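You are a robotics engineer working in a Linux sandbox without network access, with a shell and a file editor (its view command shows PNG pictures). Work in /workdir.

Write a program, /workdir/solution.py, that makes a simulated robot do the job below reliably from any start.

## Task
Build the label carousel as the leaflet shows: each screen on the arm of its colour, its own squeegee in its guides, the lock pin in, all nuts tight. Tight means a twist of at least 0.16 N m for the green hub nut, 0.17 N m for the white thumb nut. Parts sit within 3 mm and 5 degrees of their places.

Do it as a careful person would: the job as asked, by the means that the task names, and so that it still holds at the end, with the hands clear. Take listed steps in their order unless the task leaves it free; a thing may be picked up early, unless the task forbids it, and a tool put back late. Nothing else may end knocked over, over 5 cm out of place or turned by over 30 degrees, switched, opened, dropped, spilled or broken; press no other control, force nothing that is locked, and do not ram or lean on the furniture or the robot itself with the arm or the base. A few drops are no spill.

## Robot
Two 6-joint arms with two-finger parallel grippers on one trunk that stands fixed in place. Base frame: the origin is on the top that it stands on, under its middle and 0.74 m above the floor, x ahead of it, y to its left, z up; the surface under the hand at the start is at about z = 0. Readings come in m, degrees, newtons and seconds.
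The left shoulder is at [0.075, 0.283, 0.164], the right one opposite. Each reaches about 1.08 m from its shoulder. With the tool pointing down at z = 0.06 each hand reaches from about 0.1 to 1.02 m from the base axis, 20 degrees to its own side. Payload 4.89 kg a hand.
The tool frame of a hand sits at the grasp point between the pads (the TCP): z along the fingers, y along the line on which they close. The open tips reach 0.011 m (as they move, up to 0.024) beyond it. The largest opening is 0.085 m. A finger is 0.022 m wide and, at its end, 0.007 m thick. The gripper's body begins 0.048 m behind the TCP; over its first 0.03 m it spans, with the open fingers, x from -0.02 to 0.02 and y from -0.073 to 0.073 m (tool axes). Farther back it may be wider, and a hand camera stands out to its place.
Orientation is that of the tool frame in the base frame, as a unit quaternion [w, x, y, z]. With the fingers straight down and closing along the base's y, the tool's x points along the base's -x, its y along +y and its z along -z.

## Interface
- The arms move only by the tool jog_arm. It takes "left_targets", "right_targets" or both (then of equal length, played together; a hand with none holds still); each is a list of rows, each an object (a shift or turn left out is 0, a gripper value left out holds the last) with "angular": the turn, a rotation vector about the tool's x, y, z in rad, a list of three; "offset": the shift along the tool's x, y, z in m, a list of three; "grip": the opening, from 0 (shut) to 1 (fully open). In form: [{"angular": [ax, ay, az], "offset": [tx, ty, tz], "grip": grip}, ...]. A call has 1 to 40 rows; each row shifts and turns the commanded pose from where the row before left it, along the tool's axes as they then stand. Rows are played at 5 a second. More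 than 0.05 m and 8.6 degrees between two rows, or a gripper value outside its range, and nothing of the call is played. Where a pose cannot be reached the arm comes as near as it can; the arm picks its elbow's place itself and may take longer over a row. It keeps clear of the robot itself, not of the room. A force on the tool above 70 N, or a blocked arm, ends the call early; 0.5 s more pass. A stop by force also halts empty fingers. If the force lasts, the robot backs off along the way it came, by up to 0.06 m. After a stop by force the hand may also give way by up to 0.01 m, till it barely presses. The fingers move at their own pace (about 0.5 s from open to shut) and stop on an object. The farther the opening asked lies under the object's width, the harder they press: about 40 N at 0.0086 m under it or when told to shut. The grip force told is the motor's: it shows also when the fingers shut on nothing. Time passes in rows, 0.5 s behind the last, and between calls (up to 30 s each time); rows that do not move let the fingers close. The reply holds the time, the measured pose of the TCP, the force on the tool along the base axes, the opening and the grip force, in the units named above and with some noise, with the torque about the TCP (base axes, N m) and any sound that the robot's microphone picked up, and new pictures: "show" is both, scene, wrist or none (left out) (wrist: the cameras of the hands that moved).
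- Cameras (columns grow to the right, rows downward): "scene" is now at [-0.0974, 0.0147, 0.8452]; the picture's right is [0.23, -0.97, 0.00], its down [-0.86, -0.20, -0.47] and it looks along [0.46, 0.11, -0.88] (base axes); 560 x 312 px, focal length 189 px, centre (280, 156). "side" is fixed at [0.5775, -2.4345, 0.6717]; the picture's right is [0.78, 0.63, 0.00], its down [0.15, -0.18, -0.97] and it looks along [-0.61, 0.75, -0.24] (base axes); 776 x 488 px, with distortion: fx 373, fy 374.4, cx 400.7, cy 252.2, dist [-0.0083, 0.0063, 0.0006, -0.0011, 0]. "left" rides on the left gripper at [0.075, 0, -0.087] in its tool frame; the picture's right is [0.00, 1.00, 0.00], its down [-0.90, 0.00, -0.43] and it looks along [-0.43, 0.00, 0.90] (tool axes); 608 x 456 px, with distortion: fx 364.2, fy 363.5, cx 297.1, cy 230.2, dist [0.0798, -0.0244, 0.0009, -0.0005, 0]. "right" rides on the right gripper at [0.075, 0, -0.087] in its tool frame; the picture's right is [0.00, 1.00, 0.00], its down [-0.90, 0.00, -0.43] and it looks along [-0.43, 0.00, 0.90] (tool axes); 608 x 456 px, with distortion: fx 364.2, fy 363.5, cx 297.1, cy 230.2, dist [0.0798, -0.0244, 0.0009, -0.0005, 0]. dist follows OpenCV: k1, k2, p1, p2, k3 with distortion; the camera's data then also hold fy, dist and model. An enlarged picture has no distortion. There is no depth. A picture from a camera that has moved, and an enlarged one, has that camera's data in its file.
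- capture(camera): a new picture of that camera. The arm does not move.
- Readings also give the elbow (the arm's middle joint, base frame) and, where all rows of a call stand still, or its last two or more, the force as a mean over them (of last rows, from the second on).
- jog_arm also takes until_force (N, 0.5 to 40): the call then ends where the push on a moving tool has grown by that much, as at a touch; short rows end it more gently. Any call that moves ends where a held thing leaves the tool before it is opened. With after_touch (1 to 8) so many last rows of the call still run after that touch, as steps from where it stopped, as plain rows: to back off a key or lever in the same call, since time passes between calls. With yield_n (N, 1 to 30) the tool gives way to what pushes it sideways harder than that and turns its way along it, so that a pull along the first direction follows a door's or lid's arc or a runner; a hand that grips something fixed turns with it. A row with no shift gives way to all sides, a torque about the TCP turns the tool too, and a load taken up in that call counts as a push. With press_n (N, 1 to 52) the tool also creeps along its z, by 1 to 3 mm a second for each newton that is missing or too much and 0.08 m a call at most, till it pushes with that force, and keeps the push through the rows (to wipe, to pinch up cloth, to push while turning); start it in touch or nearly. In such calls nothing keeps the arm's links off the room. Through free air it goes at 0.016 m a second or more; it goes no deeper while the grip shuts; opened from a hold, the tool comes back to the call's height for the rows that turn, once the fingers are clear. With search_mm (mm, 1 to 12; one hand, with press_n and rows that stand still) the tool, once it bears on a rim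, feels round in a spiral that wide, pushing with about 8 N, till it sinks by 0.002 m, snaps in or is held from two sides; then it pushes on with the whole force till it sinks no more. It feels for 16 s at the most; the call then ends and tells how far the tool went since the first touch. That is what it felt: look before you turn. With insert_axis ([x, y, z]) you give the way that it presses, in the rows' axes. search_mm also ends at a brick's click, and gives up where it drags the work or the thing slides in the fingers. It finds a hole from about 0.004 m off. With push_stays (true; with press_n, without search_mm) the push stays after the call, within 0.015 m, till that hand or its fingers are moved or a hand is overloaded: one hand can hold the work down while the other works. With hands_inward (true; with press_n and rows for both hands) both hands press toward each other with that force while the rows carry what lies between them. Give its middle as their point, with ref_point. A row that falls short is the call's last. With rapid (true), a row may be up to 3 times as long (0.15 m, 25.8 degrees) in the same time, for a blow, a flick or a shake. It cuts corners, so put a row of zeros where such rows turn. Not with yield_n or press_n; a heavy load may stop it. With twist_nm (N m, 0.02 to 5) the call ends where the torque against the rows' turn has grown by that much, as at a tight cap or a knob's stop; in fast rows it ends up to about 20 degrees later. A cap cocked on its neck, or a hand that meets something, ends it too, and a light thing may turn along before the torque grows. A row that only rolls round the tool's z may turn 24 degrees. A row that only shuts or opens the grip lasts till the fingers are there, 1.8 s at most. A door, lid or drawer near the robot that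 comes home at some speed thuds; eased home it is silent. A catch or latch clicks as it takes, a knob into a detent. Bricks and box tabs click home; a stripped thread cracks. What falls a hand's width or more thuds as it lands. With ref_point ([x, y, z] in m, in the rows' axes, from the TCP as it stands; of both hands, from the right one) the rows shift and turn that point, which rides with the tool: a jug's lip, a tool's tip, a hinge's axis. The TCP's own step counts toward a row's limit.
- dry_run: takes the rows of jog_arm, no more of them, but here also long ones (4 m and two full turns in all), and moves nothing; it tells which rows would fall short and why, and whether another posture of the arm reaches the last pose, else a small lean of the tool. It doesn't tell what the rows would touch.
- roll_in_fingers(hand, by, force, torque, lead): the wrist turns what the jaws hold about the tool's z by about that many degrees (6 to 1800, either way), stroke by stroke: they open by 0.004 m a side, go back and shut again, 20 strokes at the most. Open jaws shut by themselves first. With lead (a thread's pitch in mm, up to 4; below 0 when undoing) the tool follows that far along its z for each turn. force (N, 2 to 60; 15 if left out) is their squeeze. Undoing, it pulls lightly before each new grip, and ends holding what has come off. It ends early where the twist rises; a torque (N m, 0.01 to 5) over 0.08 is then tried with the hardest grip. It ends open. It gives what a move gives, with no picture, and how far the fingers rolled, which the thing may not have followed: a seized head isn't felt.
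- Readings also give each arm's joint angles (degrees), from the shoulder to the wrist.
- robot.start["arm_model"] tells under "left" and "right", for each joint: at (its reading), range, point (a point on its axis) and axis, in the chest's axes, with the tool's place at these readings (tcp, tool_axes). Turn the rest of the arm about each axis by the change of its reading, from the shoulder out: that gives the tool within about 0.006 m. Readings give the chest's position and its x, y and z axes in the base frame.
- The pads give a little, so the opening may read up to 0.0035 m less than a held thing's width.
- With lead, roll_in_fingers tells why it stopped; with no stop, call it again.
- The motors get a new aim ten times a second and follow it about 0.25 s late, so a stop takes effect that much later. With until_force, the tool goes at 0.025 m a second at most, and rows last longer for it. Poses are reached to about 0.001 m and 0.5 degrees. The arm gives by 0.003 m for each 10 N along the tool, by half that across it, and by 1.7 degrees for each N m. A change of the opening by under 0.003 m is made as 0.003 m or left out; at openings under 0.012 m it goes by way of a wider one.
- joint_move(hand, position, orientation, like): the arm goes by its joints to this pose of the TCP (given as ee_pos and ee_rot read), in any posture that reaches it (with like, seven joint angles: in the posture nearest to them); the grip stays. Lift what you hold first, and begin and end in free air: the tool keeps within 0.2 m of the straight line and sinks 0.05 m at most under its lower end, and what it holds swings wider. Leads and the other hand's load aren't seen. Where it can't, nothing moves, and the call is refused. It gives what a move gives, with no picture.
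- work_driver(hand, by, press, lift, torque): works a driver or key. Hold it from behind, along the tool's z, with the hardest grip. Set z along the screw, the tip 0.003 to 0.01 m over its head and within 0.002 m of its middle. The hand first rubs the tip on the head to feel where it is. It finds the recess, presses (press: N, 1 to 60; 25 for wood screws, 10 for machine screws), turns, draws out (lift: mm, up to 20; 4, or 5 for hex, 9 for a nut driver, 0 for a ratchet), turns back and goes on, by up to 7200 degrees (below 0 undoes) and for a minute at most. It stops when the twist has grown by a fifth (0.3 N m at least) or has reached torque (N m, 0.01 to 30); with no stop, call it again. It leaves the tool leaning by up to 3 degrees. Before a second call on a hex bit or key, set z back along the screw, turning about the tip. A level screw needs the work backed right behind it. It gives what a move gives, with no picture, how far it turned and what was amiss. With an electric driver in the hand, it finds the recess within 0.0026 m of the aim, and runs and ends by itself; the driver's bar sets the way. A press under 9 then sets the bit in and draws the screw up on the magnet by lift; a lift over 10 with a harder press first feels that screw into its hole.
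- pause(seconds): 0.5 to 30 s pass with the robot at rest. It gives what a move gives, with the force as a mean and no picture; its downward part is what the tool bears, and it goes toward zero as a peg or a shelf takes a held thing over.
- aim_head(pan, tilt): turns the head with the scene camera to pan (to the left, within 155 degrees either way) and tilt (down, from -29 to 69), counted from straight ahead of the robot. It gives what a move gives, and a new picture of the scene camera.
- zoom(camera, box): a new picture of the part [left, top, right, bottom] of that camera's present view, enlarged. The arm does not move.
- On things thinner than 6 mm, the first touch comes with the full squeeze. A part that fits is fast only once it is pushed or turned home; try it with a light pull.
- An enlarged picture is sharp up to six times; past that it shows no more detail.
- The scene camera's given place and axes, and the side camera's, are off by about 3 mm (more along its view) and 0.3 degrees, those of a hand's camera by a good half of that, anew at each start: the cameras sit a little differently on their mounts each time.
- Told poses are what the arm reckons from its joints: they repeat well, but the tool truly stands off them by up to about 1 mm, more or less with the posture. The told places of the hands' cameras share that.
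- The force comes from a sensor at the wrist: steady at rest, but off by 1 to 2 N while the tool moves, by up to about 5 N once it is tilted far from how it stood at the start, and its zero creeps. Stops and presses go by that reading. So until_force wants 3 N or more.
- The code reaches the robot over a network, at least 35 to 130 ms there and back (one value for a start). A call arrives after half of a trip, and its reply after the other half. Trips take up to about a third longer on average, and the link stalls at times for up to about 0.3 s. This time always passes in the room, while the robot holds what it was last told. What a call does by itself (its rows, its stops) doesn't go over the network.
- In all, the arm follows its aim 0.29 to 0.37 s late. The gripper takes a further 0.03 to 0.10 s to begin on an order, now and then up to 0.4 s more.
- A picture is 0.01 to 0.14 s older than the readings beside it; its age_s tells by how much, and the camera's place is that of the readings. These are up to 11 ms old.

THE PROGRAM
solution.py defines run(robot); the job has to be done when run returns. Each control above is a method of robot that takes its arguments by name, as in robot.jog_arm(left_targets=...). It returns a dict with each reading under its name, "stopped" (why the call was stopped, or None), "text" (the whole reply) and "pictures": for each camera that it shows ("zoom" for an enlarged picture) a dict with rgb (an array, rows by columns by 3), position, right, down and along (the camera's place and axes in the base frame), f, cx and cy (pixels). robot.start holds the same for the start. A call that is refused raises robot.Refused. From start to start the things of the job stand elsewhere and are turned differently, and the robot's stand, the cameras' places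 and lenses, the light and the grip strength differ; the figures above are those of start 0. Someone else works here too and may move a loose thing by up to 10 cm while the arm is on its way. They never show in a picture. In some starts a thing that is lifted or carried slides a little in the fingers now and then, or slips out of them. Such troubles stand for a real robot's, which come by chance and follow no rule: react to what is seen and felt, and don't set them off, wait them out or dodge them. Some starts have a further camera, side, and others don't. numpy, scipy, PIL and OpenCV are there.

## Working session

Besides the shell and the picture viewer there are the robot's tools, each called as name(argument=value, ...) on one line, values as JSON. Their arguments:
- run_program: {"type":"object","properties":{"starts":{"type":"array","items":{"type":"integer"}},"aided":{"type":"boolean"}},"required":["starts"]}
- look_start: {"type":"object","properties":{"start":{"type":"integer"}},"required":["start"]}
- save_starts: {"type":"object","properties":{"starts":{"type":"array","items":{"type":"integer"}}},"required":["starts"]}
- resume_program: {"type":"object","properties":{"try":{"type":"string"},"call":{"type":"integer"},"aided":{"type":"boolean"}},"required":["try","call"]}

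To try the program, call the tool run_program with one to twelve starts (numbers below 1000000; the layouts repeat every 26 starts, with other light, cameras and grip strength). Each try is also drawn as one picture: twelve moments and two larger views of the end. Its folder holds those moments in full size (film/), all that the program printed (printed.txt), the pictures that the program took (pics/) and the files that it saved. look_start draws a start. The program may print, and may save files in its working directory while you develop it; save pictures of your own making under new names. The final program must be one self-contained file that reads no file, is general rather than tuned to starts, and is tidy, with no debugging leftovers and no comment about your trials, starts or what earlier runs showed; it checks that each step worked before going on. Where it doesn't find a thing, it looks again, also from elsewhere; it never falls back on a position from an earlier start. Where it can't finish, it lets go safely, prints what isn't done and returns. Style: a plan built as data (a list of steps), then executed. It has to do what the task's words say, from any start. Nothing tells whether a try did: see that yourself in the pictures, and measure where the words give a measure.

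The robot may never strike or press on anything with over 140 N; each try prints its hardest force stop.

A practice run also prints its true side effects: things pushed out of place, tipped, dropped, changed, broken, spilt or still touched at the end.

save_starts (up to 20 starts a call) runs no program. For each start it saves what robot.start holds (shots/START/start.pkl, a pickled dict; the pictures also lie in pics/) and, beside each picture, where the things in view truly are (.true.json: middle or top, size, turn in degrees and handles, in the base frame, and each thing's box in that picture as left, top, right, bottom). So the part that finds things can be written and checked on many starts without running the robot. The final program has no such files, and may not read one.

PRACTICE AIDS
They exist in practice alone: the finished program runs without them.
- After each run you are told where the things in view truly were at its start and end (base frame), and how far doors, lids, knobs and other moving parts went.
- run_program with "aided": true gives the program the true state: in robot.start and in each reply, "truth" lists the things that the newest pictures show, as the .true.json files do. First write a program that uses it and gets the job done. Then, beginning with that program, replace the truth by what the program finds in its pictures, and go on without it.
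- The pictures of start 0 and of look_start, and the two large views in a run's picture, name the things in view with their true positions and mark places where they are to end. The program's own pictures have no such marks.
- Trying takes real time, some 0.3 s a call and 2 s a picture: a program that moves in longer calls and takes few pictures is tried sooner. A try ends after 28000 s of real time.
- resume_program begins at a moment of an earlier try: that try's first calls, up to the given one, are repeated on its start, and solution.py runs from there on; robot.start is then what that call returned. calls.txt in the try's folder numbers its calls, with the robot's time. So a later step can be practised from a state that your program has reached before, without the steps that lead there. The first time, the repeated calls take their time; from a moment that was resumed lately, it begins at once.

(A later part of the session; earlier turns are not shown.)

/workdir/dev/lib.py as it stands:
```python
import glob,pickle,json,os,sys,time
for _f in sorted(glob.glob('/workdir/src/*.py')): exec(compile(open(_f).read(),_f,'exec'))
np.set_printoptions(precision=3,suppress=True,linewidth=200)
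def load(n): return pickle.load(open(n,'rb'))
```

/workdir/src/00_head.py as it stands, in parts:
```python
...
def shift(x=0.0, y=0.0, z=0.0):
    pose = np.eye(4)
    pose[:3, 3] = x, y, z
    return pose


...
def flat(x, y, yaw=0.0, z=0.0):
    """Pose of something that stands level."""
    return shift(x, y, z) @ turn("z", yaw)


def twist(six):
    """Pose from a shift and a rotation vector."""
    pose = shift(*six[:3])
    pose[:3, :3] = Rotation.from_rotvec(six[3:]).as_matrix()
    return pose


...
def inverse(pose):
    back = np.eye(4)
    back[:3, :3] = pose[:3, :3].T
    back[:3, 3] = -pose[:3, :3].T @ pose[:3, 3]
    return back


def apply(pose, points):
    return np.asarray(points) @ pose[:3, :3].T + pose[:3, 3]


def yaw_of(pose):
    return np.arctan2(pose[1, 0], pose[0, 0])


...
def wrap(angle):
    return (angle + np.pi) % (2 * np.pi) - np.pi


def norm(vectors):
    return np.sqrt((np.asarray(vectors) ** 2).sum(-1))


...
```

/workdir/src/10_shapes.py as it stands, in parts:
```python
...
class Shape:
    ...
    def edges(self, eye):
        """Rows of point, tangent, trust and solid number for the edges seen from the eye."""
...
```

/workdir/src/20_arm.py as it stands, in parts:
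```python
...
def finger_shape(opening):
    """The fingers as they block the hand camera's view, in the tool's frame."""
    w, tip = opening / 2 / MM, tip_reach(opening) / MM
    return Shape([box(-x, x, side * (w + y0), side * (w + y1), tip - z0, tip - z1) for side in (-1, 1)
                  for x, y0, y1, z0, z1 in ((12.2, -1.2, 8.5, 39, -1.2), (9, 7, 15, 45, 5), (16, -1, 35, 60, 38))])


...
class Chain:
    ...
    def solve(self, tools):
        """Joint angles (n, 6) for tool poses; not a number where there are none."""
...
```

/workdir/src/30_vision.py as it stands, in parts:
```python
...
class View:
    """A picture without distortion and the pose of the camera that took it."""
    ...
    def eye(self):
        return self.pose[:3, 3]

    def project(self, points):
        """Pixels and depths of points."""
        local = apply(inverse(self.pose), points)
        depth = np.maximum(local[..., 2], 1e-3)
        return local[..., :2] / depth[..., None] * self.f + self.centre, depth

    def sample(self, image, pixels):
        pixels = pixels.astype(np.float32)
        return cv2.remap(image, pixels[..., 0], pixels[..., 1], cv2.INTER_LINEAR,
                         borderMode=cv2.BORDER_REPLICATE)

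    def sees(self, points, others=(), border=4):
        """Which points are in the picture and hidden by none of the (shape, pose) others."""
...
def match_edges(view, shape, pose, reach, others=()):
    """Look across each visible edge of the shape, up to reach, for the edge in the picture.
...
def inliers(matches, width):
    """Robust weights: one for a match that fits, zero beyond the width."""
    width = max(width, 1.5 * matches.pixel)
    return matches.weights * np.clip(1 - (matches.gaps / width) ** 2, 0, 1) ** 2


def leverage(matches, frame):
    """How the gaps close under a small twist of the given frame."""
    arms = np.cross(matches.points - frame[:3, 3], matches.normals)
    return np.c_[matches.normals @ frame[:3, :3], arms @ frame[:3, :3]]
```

```bash
cd /workdir && cat >> src/30_vision.py <<'E'
Fit = namedtuple("Fit", "pose score count")
STANDING = np.array([10 * MM, 10 * MM, 0.3 * MM, 0.15 * DEG, 0.15 * DEG, 15 * DEG])  # how far a pose may be off


def narrowing(reach):
    """Search widths for the rounds of a fit."""
    return np.geomspace(reach, 0.5 * MM, 8)


def add_evidence(normal, matches, jacobian, reach):
    """Add a picture's matches to the normal equations, kept as one wide matrix."""
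    weights = inliers(matches, 1.5 * reach) * matches.trust / max(0.7 * MM, 2 * matches.pixel) ** 2
    normal += (jacobian * weights[:, None]).T @ np.c_[jacobian, matches.gaps]


def agreement(views, shape, pose, others=()):
    """The share of the shape's visible edges that the pictures confirm, and how many those are."""
    found = [m for m in (match_edges(view, shape, pose, MM, others) for view in views) if m]
    confirmed = sum(inliers(m, max(0.8 * MM, 2 * m.pixel)) @ m.trust for m in found)
    return Fit(pose, confirmed / sum(m.trust.sum() for m in found) if found else 0.0, confirmed)


def fit(views, shape, pose, reach, spread=STANDING, frame=None, others=()):
    """Move a shape until its edges meet those in the pictures; it may twist by about spread in the frame."""
    frame = shift(*apply(pose, shape.middle)) if frame is None else frame
    within, moved = inverse(frame) @ pose, np.zeros(6)
    for width in narrowing(reach):
        normal = np.c_[np.diag(spread ** -2), -moved * spread ** -2]
        for view in views:
            matches = match_edges(view, shape, frame @ twist(moved) @ within, width, others)
            if matches:
                add_evidence(normal, matches, leverage(matches, frame @ twist(moved)), width)
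        moved += np.linalg.solve(normal[:, :6], normal[:, 6])
    return agreement(views, shape, frame @ twist(moved) @ within, others)


def calibrate(views, shape, pose):
    """From views of one standing thing, find how the camera truly sits on its mount."""
    spread, moved = np.r_[[2 * MM] * 3, [0.25 * DEG] * 3, STANDING], np.zeros(12)
    for width in np.repeat(narrowing(3 * MM), 2):
        normal = np.c_[np.diag(spread ** -2), -moved * spread ** -2]
        frame = pose @ twist(moved[6:])
        for view in views:
            view.pose = view.told @ twist(moved[:6])
            matches = match_edges(view, shape, frame, width)
            if matches:
                add_evidence(normal, matches, np.c_[-leverage(matches, view.pose), leverage(matches, frame)], width)
        moved += np.linalg.solve(normal[:, :12], normal[:, 12])
    return twist(moved[:6]), agreement(views, shape, pose @ twist(moved[6:]))


E
cat > src/35_find.py <<'E'
# ---------------------------------------------------------------- finding things

def edge_field(view, corner, size, cell, level):
    """The picture laid on a level plane, as edge directions (doubled angles) of about unit strength."""
    plane = np.array([[cell, 0, corner[0]], [0, cell, corner[1]], [0, 0, level], [0, 0, 1]])
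    lens = np.array([[view.f, 0, view.centre[0]], [0, view.f, view.centre[1]], [0, 0, 1]])
    warp = lens @ (inverse(view.pose) @ plane)[:3]
    pixel = (view.eye[2] - level) / view.f
    tone = cv2.GaussianBlur(view.tone, (0, 0), max(0.3, 0.5 * cell / pixel))
    laid = cv2.warpPerspective(tone, warp, size, flags=cv2.INTER_LINEAR | cv2.WARP_INVERSE_MAP,
                               borderValue=(np.nan,) * 3)
    slope = np.nan_to_num(cv2.Sobel(laid, -1, 1, 0, scale=1 / 8) + 1j * cv2.Sobel(laid, -1, 0, 1, scale=1 / 8))
    return ((slope ** 2).sum(-1) / ((np.abs(slope) ** 2).sum(-1) + 0.02 ** 2)).astype(np.complex64)


def candidates(view, shape, rest, low, high, count):
    """Level frames between low and high under which the resting shape's outline shows best."""
    rows = shape.edges(apply(inverse(rest.pose), 50 * UP))
    points, tangents = apply(rest.pose, rows[:, :3]), rows[:, 3:6] @ rest.pose[:3, :3].T
    keep = np.abs(points[:, 2] - rest.level) < 7.5 * MM
    middle = complex(*apply(rest.pose, shape.middle)[:2])
    places = points[keep, :2] @ [1, 1j] - middle
    normals = -(tangents[keep, :2] @ [1, 1j]) ** 2 * np.sqrt(rows[keep, 6])
    extent = np.abs(places).max()
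    cell = np.clip(extent / 16, 0.9 * MM, 2.6 * MM)
    corner = low - extent
    size = [fft.next_fast_len(int(length / cell) + 2) for length in high - low + 2 * extent]
    spectrum = fft.fft2(edge_field(view, corner, size, cell, rest.level))
    turns = int(2 * np.pi * extent / (1.7 * cell) / rest.symmetry) if rest.symmetry else 1
    peaks = []
    for yaw in np.arange(turns) * 2 * np.pi / turns / max(rest.symmetry, 1):
        turned = places * np.exp(1j * yaw) / cell
        template = np.zeros(size[::-1], np.complex64)
        np.add.at(template, (np.rint(turned.imag).astype(int), np.rint(turned.real).astype(int)),
                  normals * np.exp(2j * yaw) / np.abs(normals).sum())
        scores = np.ascontiguousarray(fft.ifft2(spectrum * fft.fft2(template).conj()).real)
        ys, xs = np.nonzero((scores > 0.2) & (scores == cv2.dilate(scores, np.ones((7, 7)))))
        peaks += [(scores[y, x], complex(*corner) + complex(x, y) * cell, yaw) for y, x in zip(ys, xs)]
    best = []
    for _, place, yaw in sorted(peaks, key=lambda peak: -peak[0]):
        inside = low[0] <= place.real <= high[0] and low[1] <= place.imag <= high[1]
        if inside and all(abs(place - other) > 0.5 * extent or abs(wrap(yaw - turned)) > 40 * DEG
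                          for other, turned in best):
            best.append((place, yaw))
            if len(best) == count:
                break
    return [flat(place.real, place.imag, yaw) @ shift(-middle.real, -middle.imag) for place, yaw in best]


def colours_seen(view, shape, pose, others=()):
    """Each colour that the shape should show, with what the picture has there (logarithms)."""
    grid = np.array(list(itertools.product(np.linspace(-0.9, 0.9, 11), np.linspace(-0.9, 0.9, 11), [1])))
    samples = {}
    for number, solid in enumerate(shape.solids):
        if solid.colour:
            points = solid.centre + solid.half * (grid[norm(grid[:, :2]) < 0.92] if solid.round else grid)
            for later in shape.solids[number + 1:]:
                gap = np.abs(points - later.centre)[:, :2] / (later.half[:2] + 0.4 * MM)
                points = points[(norm(gap) if later.round else gap.max(1)) > 1]
            points = apply(pose, points)
            points = points[view.sees(points, others)]
            if len(points) > 3:
                samples.setdefault(solid.colour, []).append(view.sample(view.rgb, view.project(points[None])[0])[0])
    return {colour: np.log(np.median(np.vstack(found), 0) + 8.0) for colour, found in samples.items()}


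E
cat > dev/t1.py <<'E'
exec(open('/workdir/dev/lib.py').read())
ims=[]
for n in ['s0','r0','r1','r5','r6']:
    v=View(load(f'/workdir/runs/007_start0/{n}.pkl'))
    im=v.rgb[...,::-1].copy()
    for name in ['base','rotor','platen','lock pin','bearing ring','collar','hub nut','thumb nut','red screen','rack']:
        k=RACK if name=='rack' else KINDS[name]; t=time.time()
        cs=candidates(v,k.shape,k.rests[0],np.array([-0.05,-0.22]),np.array([0.79,0.58]),6); t1=time.time()-t
        out=[]
        for c in cs:
            f=fit([v],k.shape,c@k.rests[0].pose,3*MM)
            out.append('%4.0f %4.0f %4.0f s%.2f|'%(*(f.pose[:2,3]*1000),yaw_of(f.pose)/DEG,f.score))
        print(n,name.ljust(12),'%.2f %.2f'%(t1,time.time()-t-t1),*out)
E
python3 dev/t1.py
```

```text
s0 base         1.56 0.68  275  260    0 s0.54|  397  261 -180 s0.85|  634  304   90 s0.35|  534  428   90 s0.38|  533  551  -90 s0.33|  634  428  -90 s0.32|
s0 rotor        0.76 0.89  396  499    0 s0.83|  396  499  -90 s0.82|  396  499   90 s0.82|  396  499 -180 s0.87|
s0 platen       0.21 0.17  377  153    9 s0.94|  521  429   90 s0.62|  276   93   90 s0.69|  288  379    0 s0.46|  518  100   93 s0.43|  289  363  179 s0.56|
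s0 lock pin     2.09 0.11  554  262  -64 s0.88|  311  342    2 s0.74|  404  522  180 s0.70|  418  507  -87 s0.64|  244   76  -92 s0.76|  619  155 -179 s0.65|
s0 bearing ring 0.29 0.11  363   36    0 s0.97|  286  368   -0 s0.58|  396  499   -0 s0.74|  619  -31    0 s0.64|  401  252    0 s0.90|  432   58    0 s0.53|
s0 collar       0.33 0.12  619  -35    0 s0.94|  437   58    0 s0.59|  398  502    0 s0.81|  176  195    0 s0.64|  364   36   -0 s0.40|  538 -120   -0 s0.87|
s0 hub nut      0.26 0.22  363   40    0 s0.80|  397  501    0 s0.77|  436   61    0 s0.40|  615  -30    0 s0.76|  179  194   -0 s0.39|  518  193    0 s0.55|
s0 thumb nut    0.35 0.13  436   61    0 s0.69|  615  -30    0 s0.80|  180  196   -0 s0.52|  397  501    0 s0.74|  537 -115    0 s0.92|  397  367    0 s0.36|
s0 red screen   0.60 0.44  523  301   89 s0.92|  515  229  -87 s0.90|  162  368    0 s0.94|  272  222  -90 s0.93|  418  368  180 s0.76|  272  -34   90 s0.67|
s0 rack         0.36 0.40  498  -19    0 s0.86|  498  -19 -180 s0.86|  532  -19  180 s0.74|  532  -19   -0 s0.74|  464  -19  180 s0.76|  464  -19   -0 s0.75|
r0 base         1.79 0.79  276  263    0 s0.52|  398  263 -180 s0.82|  531  -19   88 s0.44|  530  105  -90 s0.45|  256  218  -90 s0.45|  256  -22   90 s0.39|
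r0 rotor        0.70 0.00
r0 platen       0.23 0.24  378  155    9 s0.94|  278   96   90 s0.57|  520  105   92 s0.55|  276  106    0 s0.57|  267  277   -1 s0.60|  521  -13   90 s0.52|
r0 lock pin     2.66 0.16  474  -93  179 s0.61|  639  161   90 s0.85|  475 -169    6 s0.54|  245   80   99 s0.65|  475 -210   -2 s0.65|  475 -129    7 s0.56|
r0 bearing ring 0.27 0.17  365   39   -0 s0.95|  137  132    0 s0.80|  287  365    0 s0.64|  618  -29   -0 s0.64|  437   69    0 s0.59|  540 -106    0 s0.53|
r0 collar       0.29 0.16  620  -32    0 s0.92|  438   64   -0 s0.56|  540 -109   -0 s0.46|  180  199    0 s0.49|  120  -58   -0 s0.44|  365   38   -0 s0.37|
r0 hub nut      0.21 0.17  364   38   -0 s0.74|  139  131    0 s0.82|  437   63    0 s0.48|  538 -110    0 s0.43|  616  -32   -0 s0.67|  183  199    0 s0.43|
r0 thumb nut    0.27 0.14  538 -110    0 s0.70|  437   63    0 s0.73|  183  198    0 s0.73|  616  -33    0 s0.75|  122  -56   -0 s0.43|  237 -208   -0 s0.60|
r0 red screen   0.61 0.56  274  225  -90 s0.90|  274  -32   90 s0.65|  516  232  -87 s0.68|  163  370    0 s0.95|  530  -24   93 s0.69|  524  303   89 s0.96|
r0 rack         0.79 0.59  429 -138   90 s0.38|  429 -138  -90 s0.38|  387 -138  -90 s0.40|  387 -138   91 s0.40|  499  -16    0 s0.90|  499  -16 -180 s0.89|
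r1 base         1.17 0.58  275  262    0 s0.48|  399  262 -180 s0.81|  538  -19   90 s0.42|  437 -125  179 s0.39|  317 -122   -2 s0.31|  538  106  -90 s0.44|
r1 rotor        0.72 0.00
r1 platen       0.21 0.18  378  155    9 s0.95|  282   94   92 s0.43|  519  100   92 s0.56|  457  -19   91 s0.62|  539  -13   90 s0.58|  530  112    3 s0.62|
r1 lock pin     1.74 0.12  497   86   99 s0.65|  554  267  -65 s0.77|  500   61    0 s0.73|  751  123  -80 s0.75|  471  -83    3 s0.74|  357 -156 -170 s0.75|
r1 bearing ring 0.20 0.10  365   39    0 s0.96|  289  364    0 s0.66|  620  -29    0 s0.64|  543 -107    0 s0.62|  438   68   -0 s0.59|  522  193    0 s0.43|
r1 collar       0.27 0.12  620  -32   -0 s0.93|  435   63    0 s0.44|  540 -113    0 s0.48|  368   40    0 s0.40|  558  254    0 s0.37|  519  191   -0 s0.53|
r1 hub nut      0.18 0.20  367   38    0 s0.76|  619  -32    0 s0.70|  539 -110   -0 s0.42|  438   63    0 s0.44|  520  195    0 s0.45|  522  171   -0 s0.28|
r1 thumb nut    0.29 0.16  539 -111    0 s0.66|  438   63    0 s0.69|  618  -33    0 s0.71|  518  191    0 s0.42|  367   38    0 s0.51|  525  343    0 s0.45|
r1 red screen   1.01 0.58  516  231  -87 s0.94|  274  224  -90 s0.90|  530  -24   93 s0.74|  288  -32   90 s0.50|  404   91    2 s0.51|  351  -13    0 s0.41|
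r1 rack         0.59 0.43  499  -16    0 s0.86|  456 -138  -92 s0.43|  385 -139   90 s0.44|  442 -138   90 s0.40|  499  -16 -180 s0.86|  385 -139  -90 s0.43|
r5 base         1.41 0.64  274  257    0 s0.52|  397  258 -180 s0.75|  260  224  -90 s0.41|  260  103   90 s0.46|  519   96  -89 s0.42|  520  -25   90 s0.45|
r5 rotor        0.63 0.76  397  494 -180 s0.77|  397  494   90 s0.73|  397  494   -0 s0.73|  397  494  -90 s0.73|
r5 platen       0.15 0.15  377  150    9 s0.92|  529  430   89 s0.69|  253  177   -0 s0.55|  275   87   90 s0.65|  526  101   94 s0.61|  263   80   -0 s0.56|
r5 lock pin     2.27 0.10  497   58 -180 s0.65|  551   84  -90 s0.66|  230   76  -85 s0.74|  553  260  115 s0.78|  490   83  -89 s0.64|  286  166  -88 s0.69|
r5 bearing ring 0.20 0.09  364   35    0 s0.96|  620  -36    0 s0.49|  438   64   -0 s0.63|  520  170   -0 s0.48|  513  190   -0 s0.37|  171  198    0 s0.46|
r5 collar       0.24 0.08  618  -36   -0 s0.91|  432   61    0 s0.47|  177  199    0 s0.55|  363   32    0 s0.39|  390  510    0 s0.76|  557  251    0 s0.50|
r5 hub nut      0.18 0.14  367   32    0 s0.74|  619  -37    0 s0.63|  436   59    0 s0.38|  394  501    0 s0.83|  181  194    0 s0.47|  521  167   -0 s0.42|
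r5 thumb nut    0.29 0.24  436   59    0 s0.67|  181  194    0 s0.79|  618  -38    0 s0.61|  394  501   -0 s0.86|  517  187    0 s0.49|  367   32    0 s0.51|
r5 red screen   0.93 0.70  515  227  -87 s0.94|  272  220  -90 s0.95|  523  297   89 s0.94|  273  -36   90 s0.68|  530  -28   93 s0.75|  525  553  -90 s0.70|
r5 rack         0.56 0.52  498  -20    0 s0.88|  498  -20 -180 s0.88|  532  -20    0 s0.74|  532  -20 -180 s0.74|  464  -20    0 s0.70|  464  -20 -180 s0.70|
r6 base         1.24 0.60  374  258  180 s0.46|  274  258   -0 s0.45|  530  -24   90 s0.45|  530   99  -89 s0.46|  507 -127 -179 s0.31|  252   -1    0 s0.35|
r6 rotor        0.49 0.57  396  495  180 s0.81|  396  495  -90 s0.64|  396  495   90 s0.78|  396  495   -0 s0.78|
r6 platen       0.14 0.13  376  151    9 s0.83|  290  362   -0 s0.71|  290  362  180 s0.72|  278   89   93 s0.41|  275  107    0 s0.62|  449  -17   91 s0.59|
r6 lock pin     1.69 0.09  475 -212   -1 s0.60|  477  -95  179 s0.59|  362 -207   -3 s0.70|  477 -171    6 s0.57|  247   78   86 s0.75|  361 -170  172 s0.57|
r6 bearing ring 0.22 0.09  363   36   -0 s0.96|  136  128    0 s0.66|  283  360   -0 s0.71|  435   65   -0 s0.71|  182  193    0 s0.65|  122  -59    0 s0.54|
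r6 collar       0.28 0.09  438   61   -0 s0.56|  540 -116    0 s0.52|  178  197    0 s0.49|  617  -36    0 s0.93|  118  -61    0 s0.49|  363   36   -0 s0.37|
r6 hub nut      0.20 0.14  360   34   -0 s0.77|  137  127    0 s0.51|  537 -113    0 s0.47|  181  195    0 s0.49|  435   60   -0 s0.41|  121  -59   -0 s0.31|
r6 thumb nut    0.26 0.13  435   60   -0 s0.72|  119  -59   -0 s0.47|  180  194    0 s0.76|  536 -114    0 s0.74|  612  -36    0 s0.69|  517  188   -0 s0.51|
r6 red screen   1.05 0.71  272  221  -90 s0.89|  161  365    0 s0.96|  514  228  -87 s0.93|  272  -35   90 s0.66|  417  366 -180 s0.81|  528  -28   93 s0.73|
r6 rack         0.71 0.56  419 -143   90 s0.42|  497  -19    0 s0.87|  419 -143  -90 s0.42|  378 -143  -90 s0.43|  497  -19 -180 s0.87|  378 -144   91 s0.43|
```

```bash
cd /workdir && cat > dev/truth.py <<'E'
# truth -> my poses
NAMES={'carousel base':'base','four-armed rotor':'rotor','white platen':'platen','white collar':'collar','orange lock pin':'lock pin','green hub nut':'hub nut','white thumb nut':'thumb nut'}
def from_truth(t):
    n=t['name']; x,y,z=t['centre']; yaw=t['yaw']*DEG
    if 'leaflet' in n: return None,None
    k=NAMES.get(n) or ('bearing ring' if 'ring' in n else n.replace('small ',''))
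    if k not in KINDS: return None,None
    z0=t['foot_top_z'][0]
    if k=='base': return k,flat(x,y,yaw-np.pi/2,z0)@shift(-0.061)
    if k=='rotor': return k,flat(x,y,yaw-np.pi/2,z0)
    if 'screen' in k: return k,flat(x,y,yaw-np.pi/2,z0)@shift(-0.1045)
    if k=='platen': return k,flat(x,y,yaw+np.pi/2,z0)
    if 'squeegee' in k: return k,flat(x,y,yaw+np.pi/2,z0)
    if k=='lock pin' and t['tilt']>45: return k,flat(x,y,yaw-np.pi/2)@shift(0.002)@KINDS[k].rests[0].pose
    return k,flat(x,y,0,z0)
def undist(p):
    K=np.array([[p['f'],0,p['cx']],[0,p.get('fy',p['f']),p['cy']],[0,0,1]]); K2=K.copy(); K2[1,1]=p['f']
    q=dict(p); q['rgb']=cv2.undistort(p['rgb'],K,np.array(p['dist']),None,K2); return q
E
cat > dev/t2.py <<'E'
exec(open('/workdir/dev/lib.py').read()); exec(open('/workdir/dev/truth.py').read())
rows=[]; ims=[]
for n in range(26):
    s=load(f'/workdir/shots/{n}/start.pkl')
    for side in ('left','right'):
        v=View(undist(s['pictures'][side])); ims.append(cv2.resize(v.rgb[...,::-1],(240,180),interpolation=cv2.INTER_AREA))
        w,*xyz=s[side+'_ee_rot']; tool=shift(*s[side+'_ee_pos']); tool[:3,:3]=Rotation.from_quat([*xyz,w]).as_matrix()
        v.blockers=[(finger_shape(0.085),tool)]
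        T=json.load(open(glob.glob(f'/workdir/shots/{n}/pics/*{side}.true.json')[0]))['things']
        for t in T:
            k,pose=from_truth(t)
            if k is None: continue
            f=fit([v],KINDS[k].shape,pose,3*MM)
            if f.score<0.6: continue
            for c,val in colours_seen(v,KINDS[k].shape,f.pose).items(): rows.append((n,side,k,c,val))
pickle.dump(rows,open('/tmp/cols.pkl','wb'))
while len(ims)%8: ims.append(ims[0]*0)
cv2.imwrite('/tmp/m.png',np.vstack([np.hstack(ims[i:i+8]) for i in range(0,len(ims),8)]))
import collections
by=collections.defaultdict(list)
for n,side,k,c,val in rows: by[(c,k.split()[-1])].append(np.r_[val[0]-val[1],val[2]-val[1],val.mean()])
for key in sorted(by):
    a=np.array(by[key]); print(key,len(a),'med',np.median(a,0),'min',a.min(0),'max',a.max(0))
E
python3 dev/t2.py
```

```text
Traceback (most recent call last):
  File "/workdir/dev/t2.py", line 11, in <module>
    k,pose=from_truth(t)
           ~~~~~~~~~~^^^
  File "<string>", line 4, in from_truth
KeyError: 'yaw'
```

View /tmp/m.png

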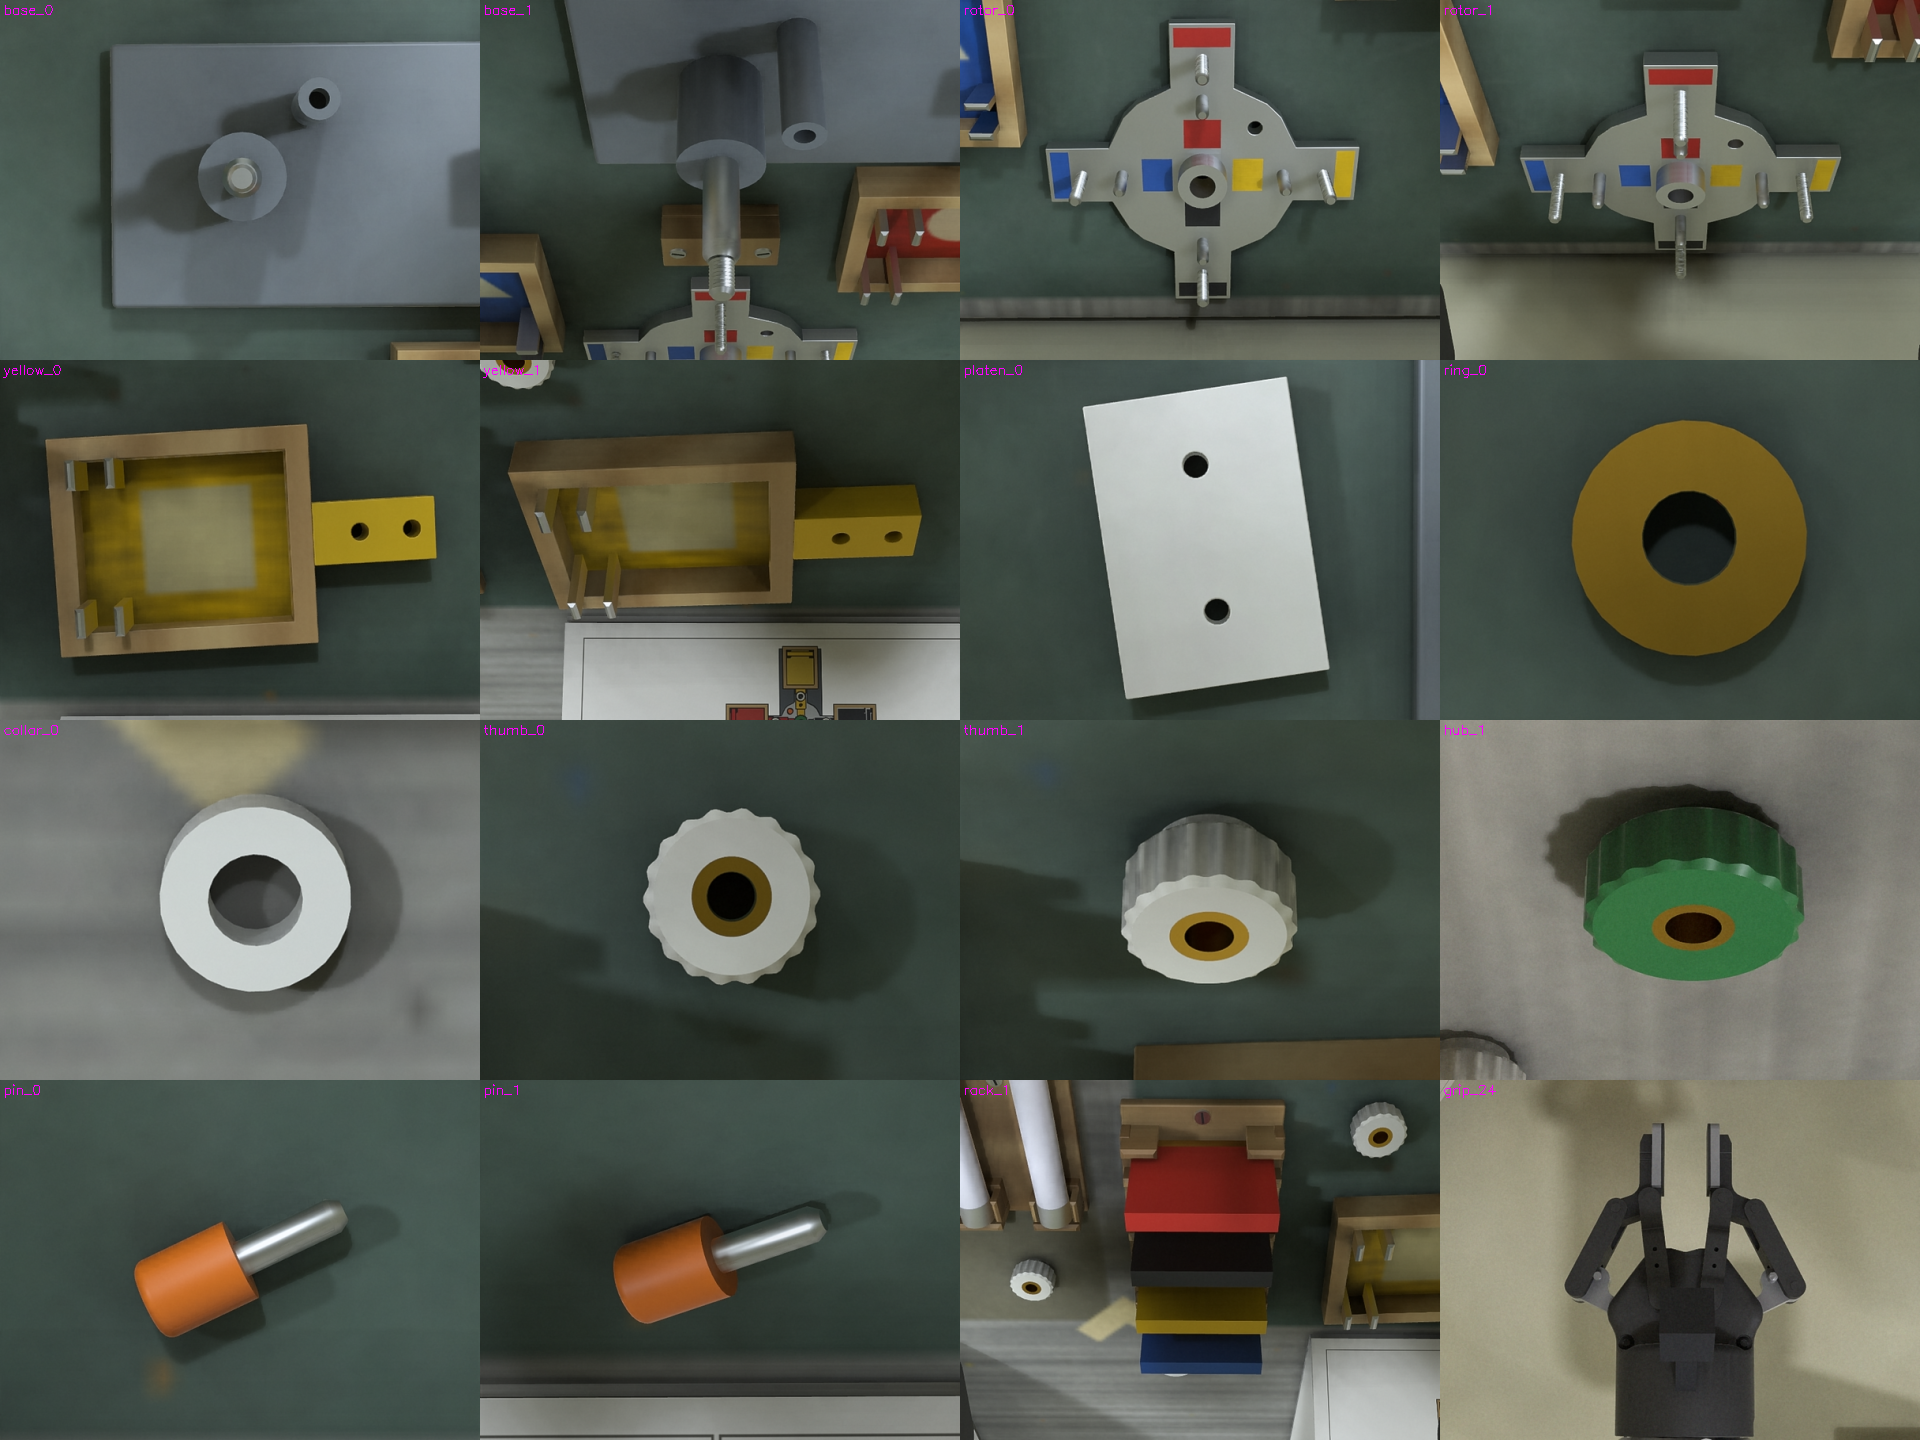

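```bash
cd /workdir && python3 - <<'E'
import json,glob
seen={}
for f in glob.glob('shots/*/pics/*.true.json'):
    for t in json.load(open(f))['things']:
        seen.setdefault((t['name'],tuple(t)),t)
for k,t in seen.items():
    if 'yaw' not in t or 'ring' in k[0]: print(t)
E
sed -i "s/yaw=t\['yaw'\]\*DEG/yaw=t.get('yaw',0)*DEG/" dev/truth.py; python3 dev/t2.py
```

```text
{'name': 'brass bearing ring', 'centre': [0.236, -0.06, 0.004], 'size': [0.032, 0.032, 0.008], 'yaw': 156.0, 'tilt': 0, 'foot_top_z': [0.0, 0.008]}
{'name': 'brass bearing ring', 'centre': [0.236, -0.06, 0.004], 'size': [0.032, 0.032, 0.008], 'yaw': 156.0, 'tilt': 0, 'foot_top_z': [0.0, 0.008], 'box': [326, 195, 336, 204]}
{'name': 'light switch rocker', 'centre': [0.2, 0.535, 0.453], 'handles': [[0.2, 0.535, 0.433]], 'moves': 'turns', 'axis': [1.0, 0.0, 0.0], 'pivot': [0.2, 0.536, 0.453], 'now': 7.0, 'shut_open': [-7.0, 7.0]}
{'name': 'light switch rocker', 'centre': [0.2, 0.535, 0.453], 'handles': [[0.2, 0.535, 0.433]], 'moves': 'turns', 'axis': [1.0, 0.0, 0.0], 'pivot': [0.2, 0.536, 0.453], 'now': 7.0, 'shut_open': [-7.0, 7.0], 'box': [490, 91, 500, 99]}
('black', 'rotor') 18 med [ 0.028 -0.159  3.544] min [-0.029 -0.255  2.639] max [0.116 0.    4.097]
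('black', 'screen') 4 med [-0.007 -0.043  3.806] min [-0.049 -0.066  3.713] max [ 0.024 -0.023  4.418]
('black', 'squeegee') 21 med [ 0.051 -0.1    3.832] min [-0.055 -0.216  3.335] max [ 0.097 -0.015  4.159]
('blue', 'rotor') 21 med [-0.346  0.34   4.135] min [-0.47   0.137  3.705] max [-0.051  0.476  4.541]
('blue', 'screen') 23 med [-0.422  0.459  4.251] min [-0.501  0.368  3.805] max [-0.344  0.551  4.965]
('blue', 'squeegee') 26 med [-0.386  0.442  4.342] min [-0.492  0.32   3.81 ] max [-0.31   0.536  4.672]
('brass', 'nut') 12 med [ 0.112 -0.479  4.571] min [-0.039 -0.771  3.938] max [ 0.205 -0.231  5.335]
('brass', 'ring') 15 med [ 0.249 -1.109  4.26 ] min [ 0.179 -1.273  3.925] max [ 0.332 -0.865  4.781]
('dark', 'nut') 11 med [ 0.368 -0.916  3.087] min [ 0.163 -1.065  2.636] max [ 0.526 -0.693  4.386]
('dark', 'rotor') 16 med [ 0.011 -0.242  3.653] min [-0.09  -0.35   2.807] max [ 0.134 -0.059  4.08 ]
('green', 'nut') 4 med [-0.57  -0.534  4.111] min [-0.617 -0.551  3.912] max [-0.503 -0.425  4.268]
('metal', 'rotor') 22 med [ 0.02  -0.17   4.585] min [-0.027 -0.237  4.374] max [ 0.105 -0.092  4.927]
('orange', 'pin') 9 med [ 0.514 -0.7    4.214] min [ 0.421 -0.998  3.653] max [ 0.593 -0.474  4.708]
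('red', 'rotor') 19 med [ 0.937 -0.232  3.927] min [ 0.771 -0.353  3.602] max [ 1.04  -0.121  4.341]
('red', 'screen') 10 med [ 1.023 -0.144  4.216] min [ 0.748 -0.215  4.005] max [ 1.072 -0.092  5.03 ]
('red', 'squeegee') 21 med [ 0.988 -0.215  4.2  ] min [ 0.201 -0.302  2.264] max [1.099 0.    4.506]
('slate', 'base') 22 med [-0.036 -0.046  4.319] min [-0.123 -0.218  3.735] max [0.063 0.056 5.146]
('white', 'collar') 11 med [ 0.036 -0.104  5.193] min [-0.013 -0.152  4.911] max [ 0.069 -0.034  5.385]
('white', 'nut') 8 med [ 0.025 -0.099  5.276] min [-0.035 -0.139  5.041] max [ 0.076 -0.039  5.556]
('white', 'platen') 17 med [ 0.024 -0.109  5.132] min [-0.064 -0.192  2.079] max [0.062 0.005 5.57 ]
('wood', 'screen') 80 med [ 0.196 -0.418  4.677] min [ 0.    -0.553  2.079] max [0.285 0.    5.439]
('yellow', 'rotor') 16 med [ 0.183 -1.245  4.448] min [ 0.116 -1.504  3.992] max [ 0.255 -0.753  4.729]
('yellow', 'screen') 34 med [ 0.206 -1.477  4.589] min [ 0.    -1.846  2.079] max [0.267 0.    5.1  ]
('yellow', 'squeegee') 25 med [ 0.201 -1.317  4.619] min [ 0.092 -1.464  4.113] max [ 0.234 -0.927  4.891]
```

View /tmp/m.png

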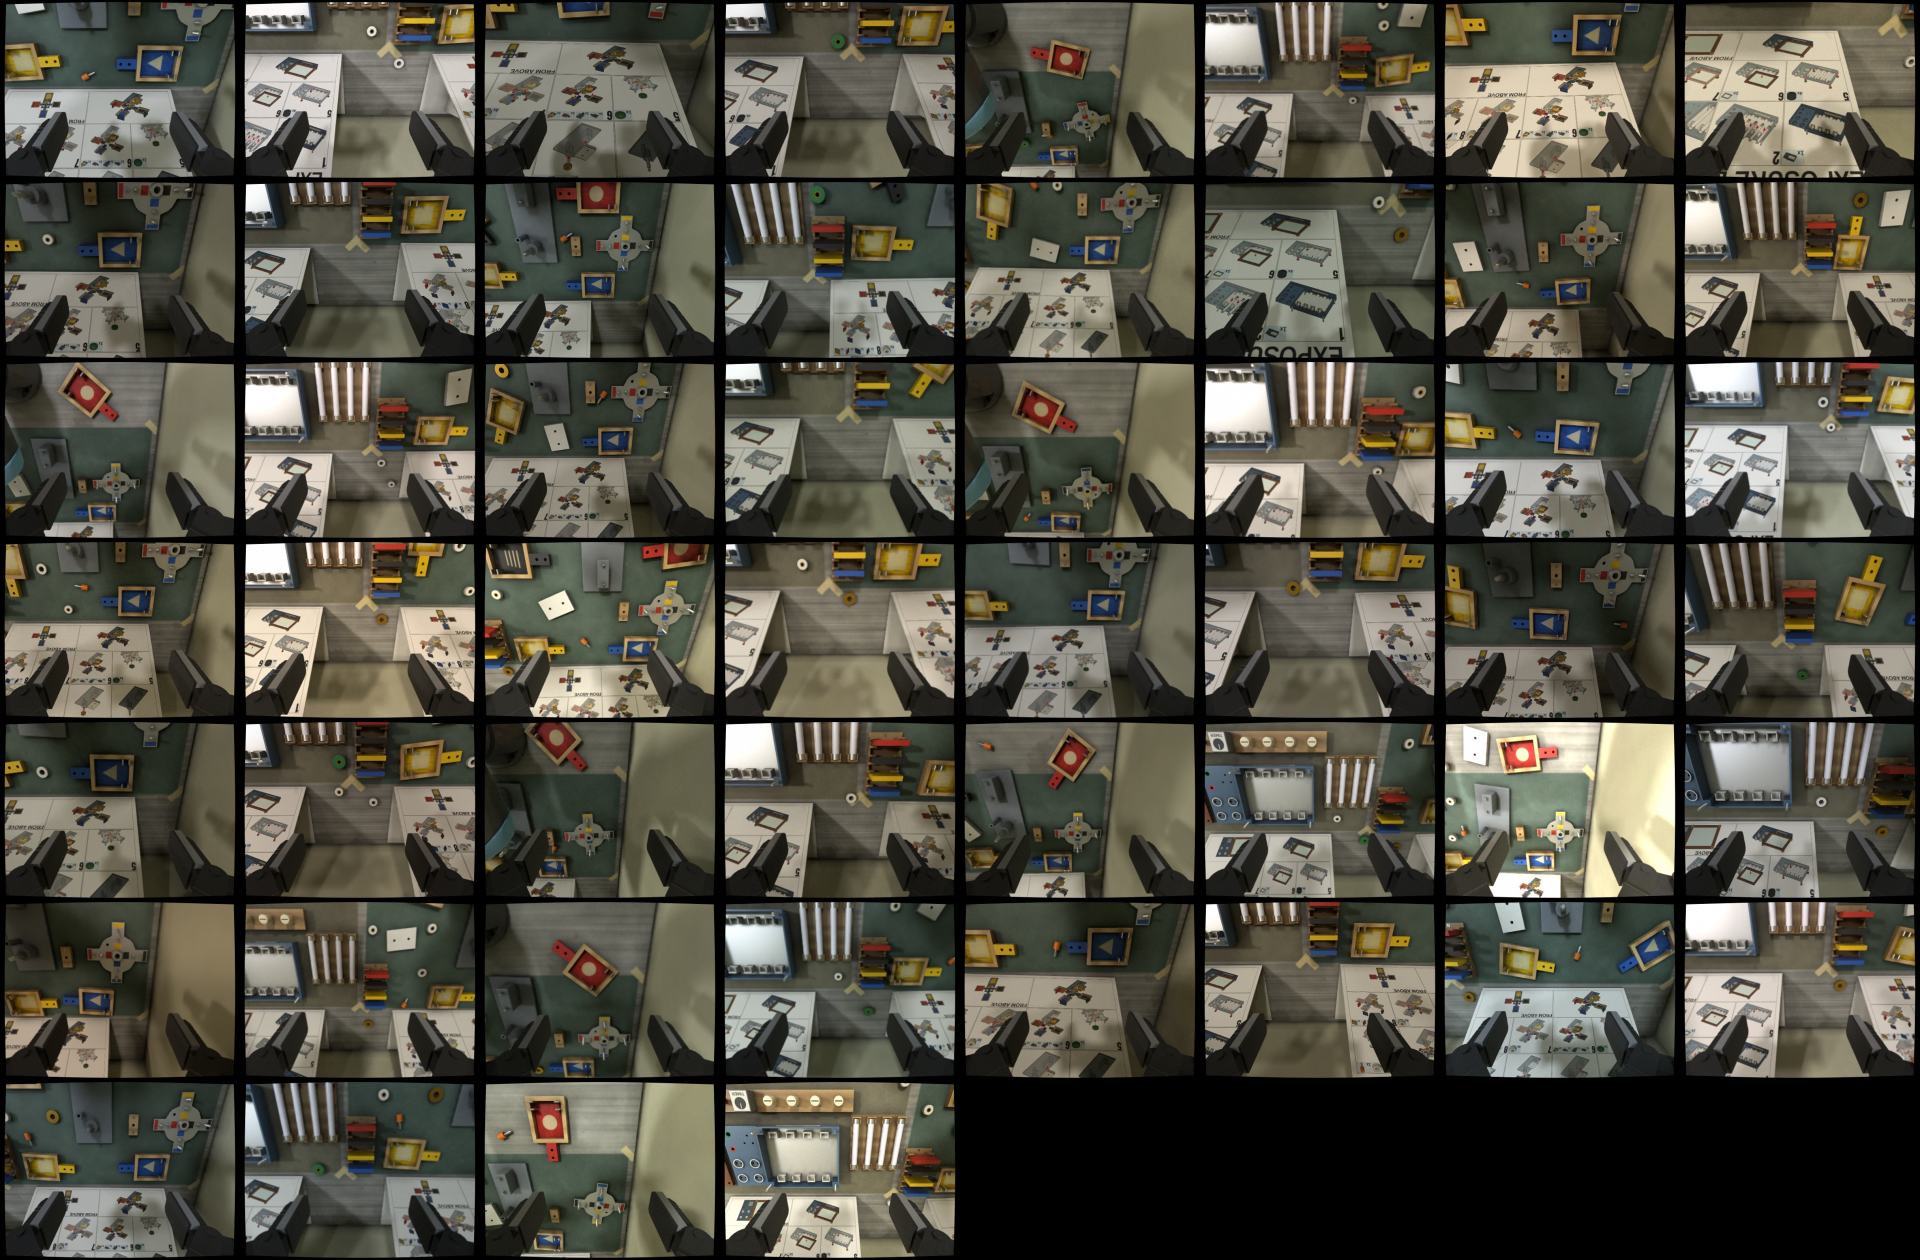

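```bash
cd /workdir && python3 - <<'E'
import json,glob,numpy as np
for n in range(26):
    T={}
    for f in glob.glob(f'shots/{n}/pics/*.true.json'):
        for t in json.load(open(f))['things']: T.setdefault(t['name'],t)
    sq=[(k,T[k]['centre']) for k in T if 'squeegee' in k]
    off={'red':-51,'black':-17,'yellow':17,'blue':51}
    r=np.mean([np.array(c[:2])-[off[k.split()[1]]/1000,0] for k,c in sq],0) if sq else np.array([np.nan]*2)
    L=T.get('carousel leaflet'); B=T.get('carousel base')
    print(n,r.round(3),len(sq),'leaf',(np.array(L['centre'][:2])-r).round(3) if L else None,L and L['yaw'],'base',(np.array(B['centre'][:2])-r).round(3),B['yaw'],len(T), [ (k,T[k]['tilt']) for k in T if T[k].get('tilt') and 'pin' not in k], T.get('orange lock pin',{}).get('tilt'))
E
```

```text
0 [ 0.5   -0.019] 4 leaf [0.192 0.279] -90.0 base [-0.161  0.279] -90.0 16 [] 90
1 [ 0.45  -0.069] 4 leaf [0.19  0.294] -91.0 base [-0.185  0.279] -91.0 16 [('exposure tube', 3)] None
2 [0.5   0.181] 4 leaf None None base [-0.187  0.278] -88.0 16 [] 90
3 [ 0.5   -0.019] 4 leaf None None base [-0.161  0.279] -90.0 15 [] None
4 [ 0.5   -0.019] 4 leaf [0.18  0.282] -90.0 base [-0.152  0.281] -90.0 15 [('exposure tube', 3)] None
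5 [ 0.5   -0.019] 4 leaf None None base [-0.161  0.279] -90.0 15 [] 90
6 [ 0.5   -0.069] 4 leaf None None base [-0.31   0.312] 90.0 16 [] 90
7 [0.5   0.081] 4 leaf None None base [-0.153  0.289] -87.0 16 [] 90
8 [0.5   0.181] 4 leaf None None base [-0.153  0.301] -91.0 15 [] None
9 [ 0.5   -0.069] 4 leaf None None base [-0.155  0.28 ] -91.0 16 [] 90
10 [0.5   0.181] 4 leaf None None base [-0.161  0.279] -90.0 16 [] 90
11 [0.5   0.081] 4 leaf None None base [-0.187  0.283] -91.0 16 [] 90
12 [ 0.5   -0.019] 4 leaf [0.194 0.262] -90.0 base [-0.161  0.279] -90.0 16 [] 90
13 [ 0.45  -0.069] 4 leaf None None base [-0.264  0.326] 90.0 15 [('exposure tube', 3)] 90
14 [ 0.45  -0.069] 3 leaf [0.191 0.287] -89.0 base [-0.191  0.302] -93.0 14 [('exposure tube', 3)] None
15 [0.5   0.081] 4 leaf None None base [-0.161  0.279] -90.0 16 [] 90
16 [0.5   0.031] 4 leaf [0.192 0.279] -90.0 base [-0.155  0.287] -92.0 15 [] None
17 [0.45  0.131] 4 leaf None None base [-0.161  0.279] -90.0 16 [] 90
18 [0.5   0.281] 4 leaf None None base [-0.194  0.291] -87.0 16 [] 90
19 [0.5   0.281] 4 leaf None None base [-0.15   0.304] -98.0 15 [] 90
20 [0.5   0.081] 4 leaf None None base [-0.174  0.295] -89.0 15 [] 90
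21 [0.5   0.181] 4 leaf None None base [-0.183  0.283] -92.0 16 [] 90
22 [ 0.5   -0.019] 4 leaf None None base [-0.192  0.286] -94.0 15 [] 90
23 [ 0.5   -0.019] 4 leaf None None base [-0.161  0.279] -90.0 16 [] 90
24 [0.5   0.031] 4 leaf None None base [-0.161  0.279] -90.0 15 [] 90
25 [0.5   0.281] 4 leaf None None base [-0.161  0.279] -90.0 16 [] 90
```

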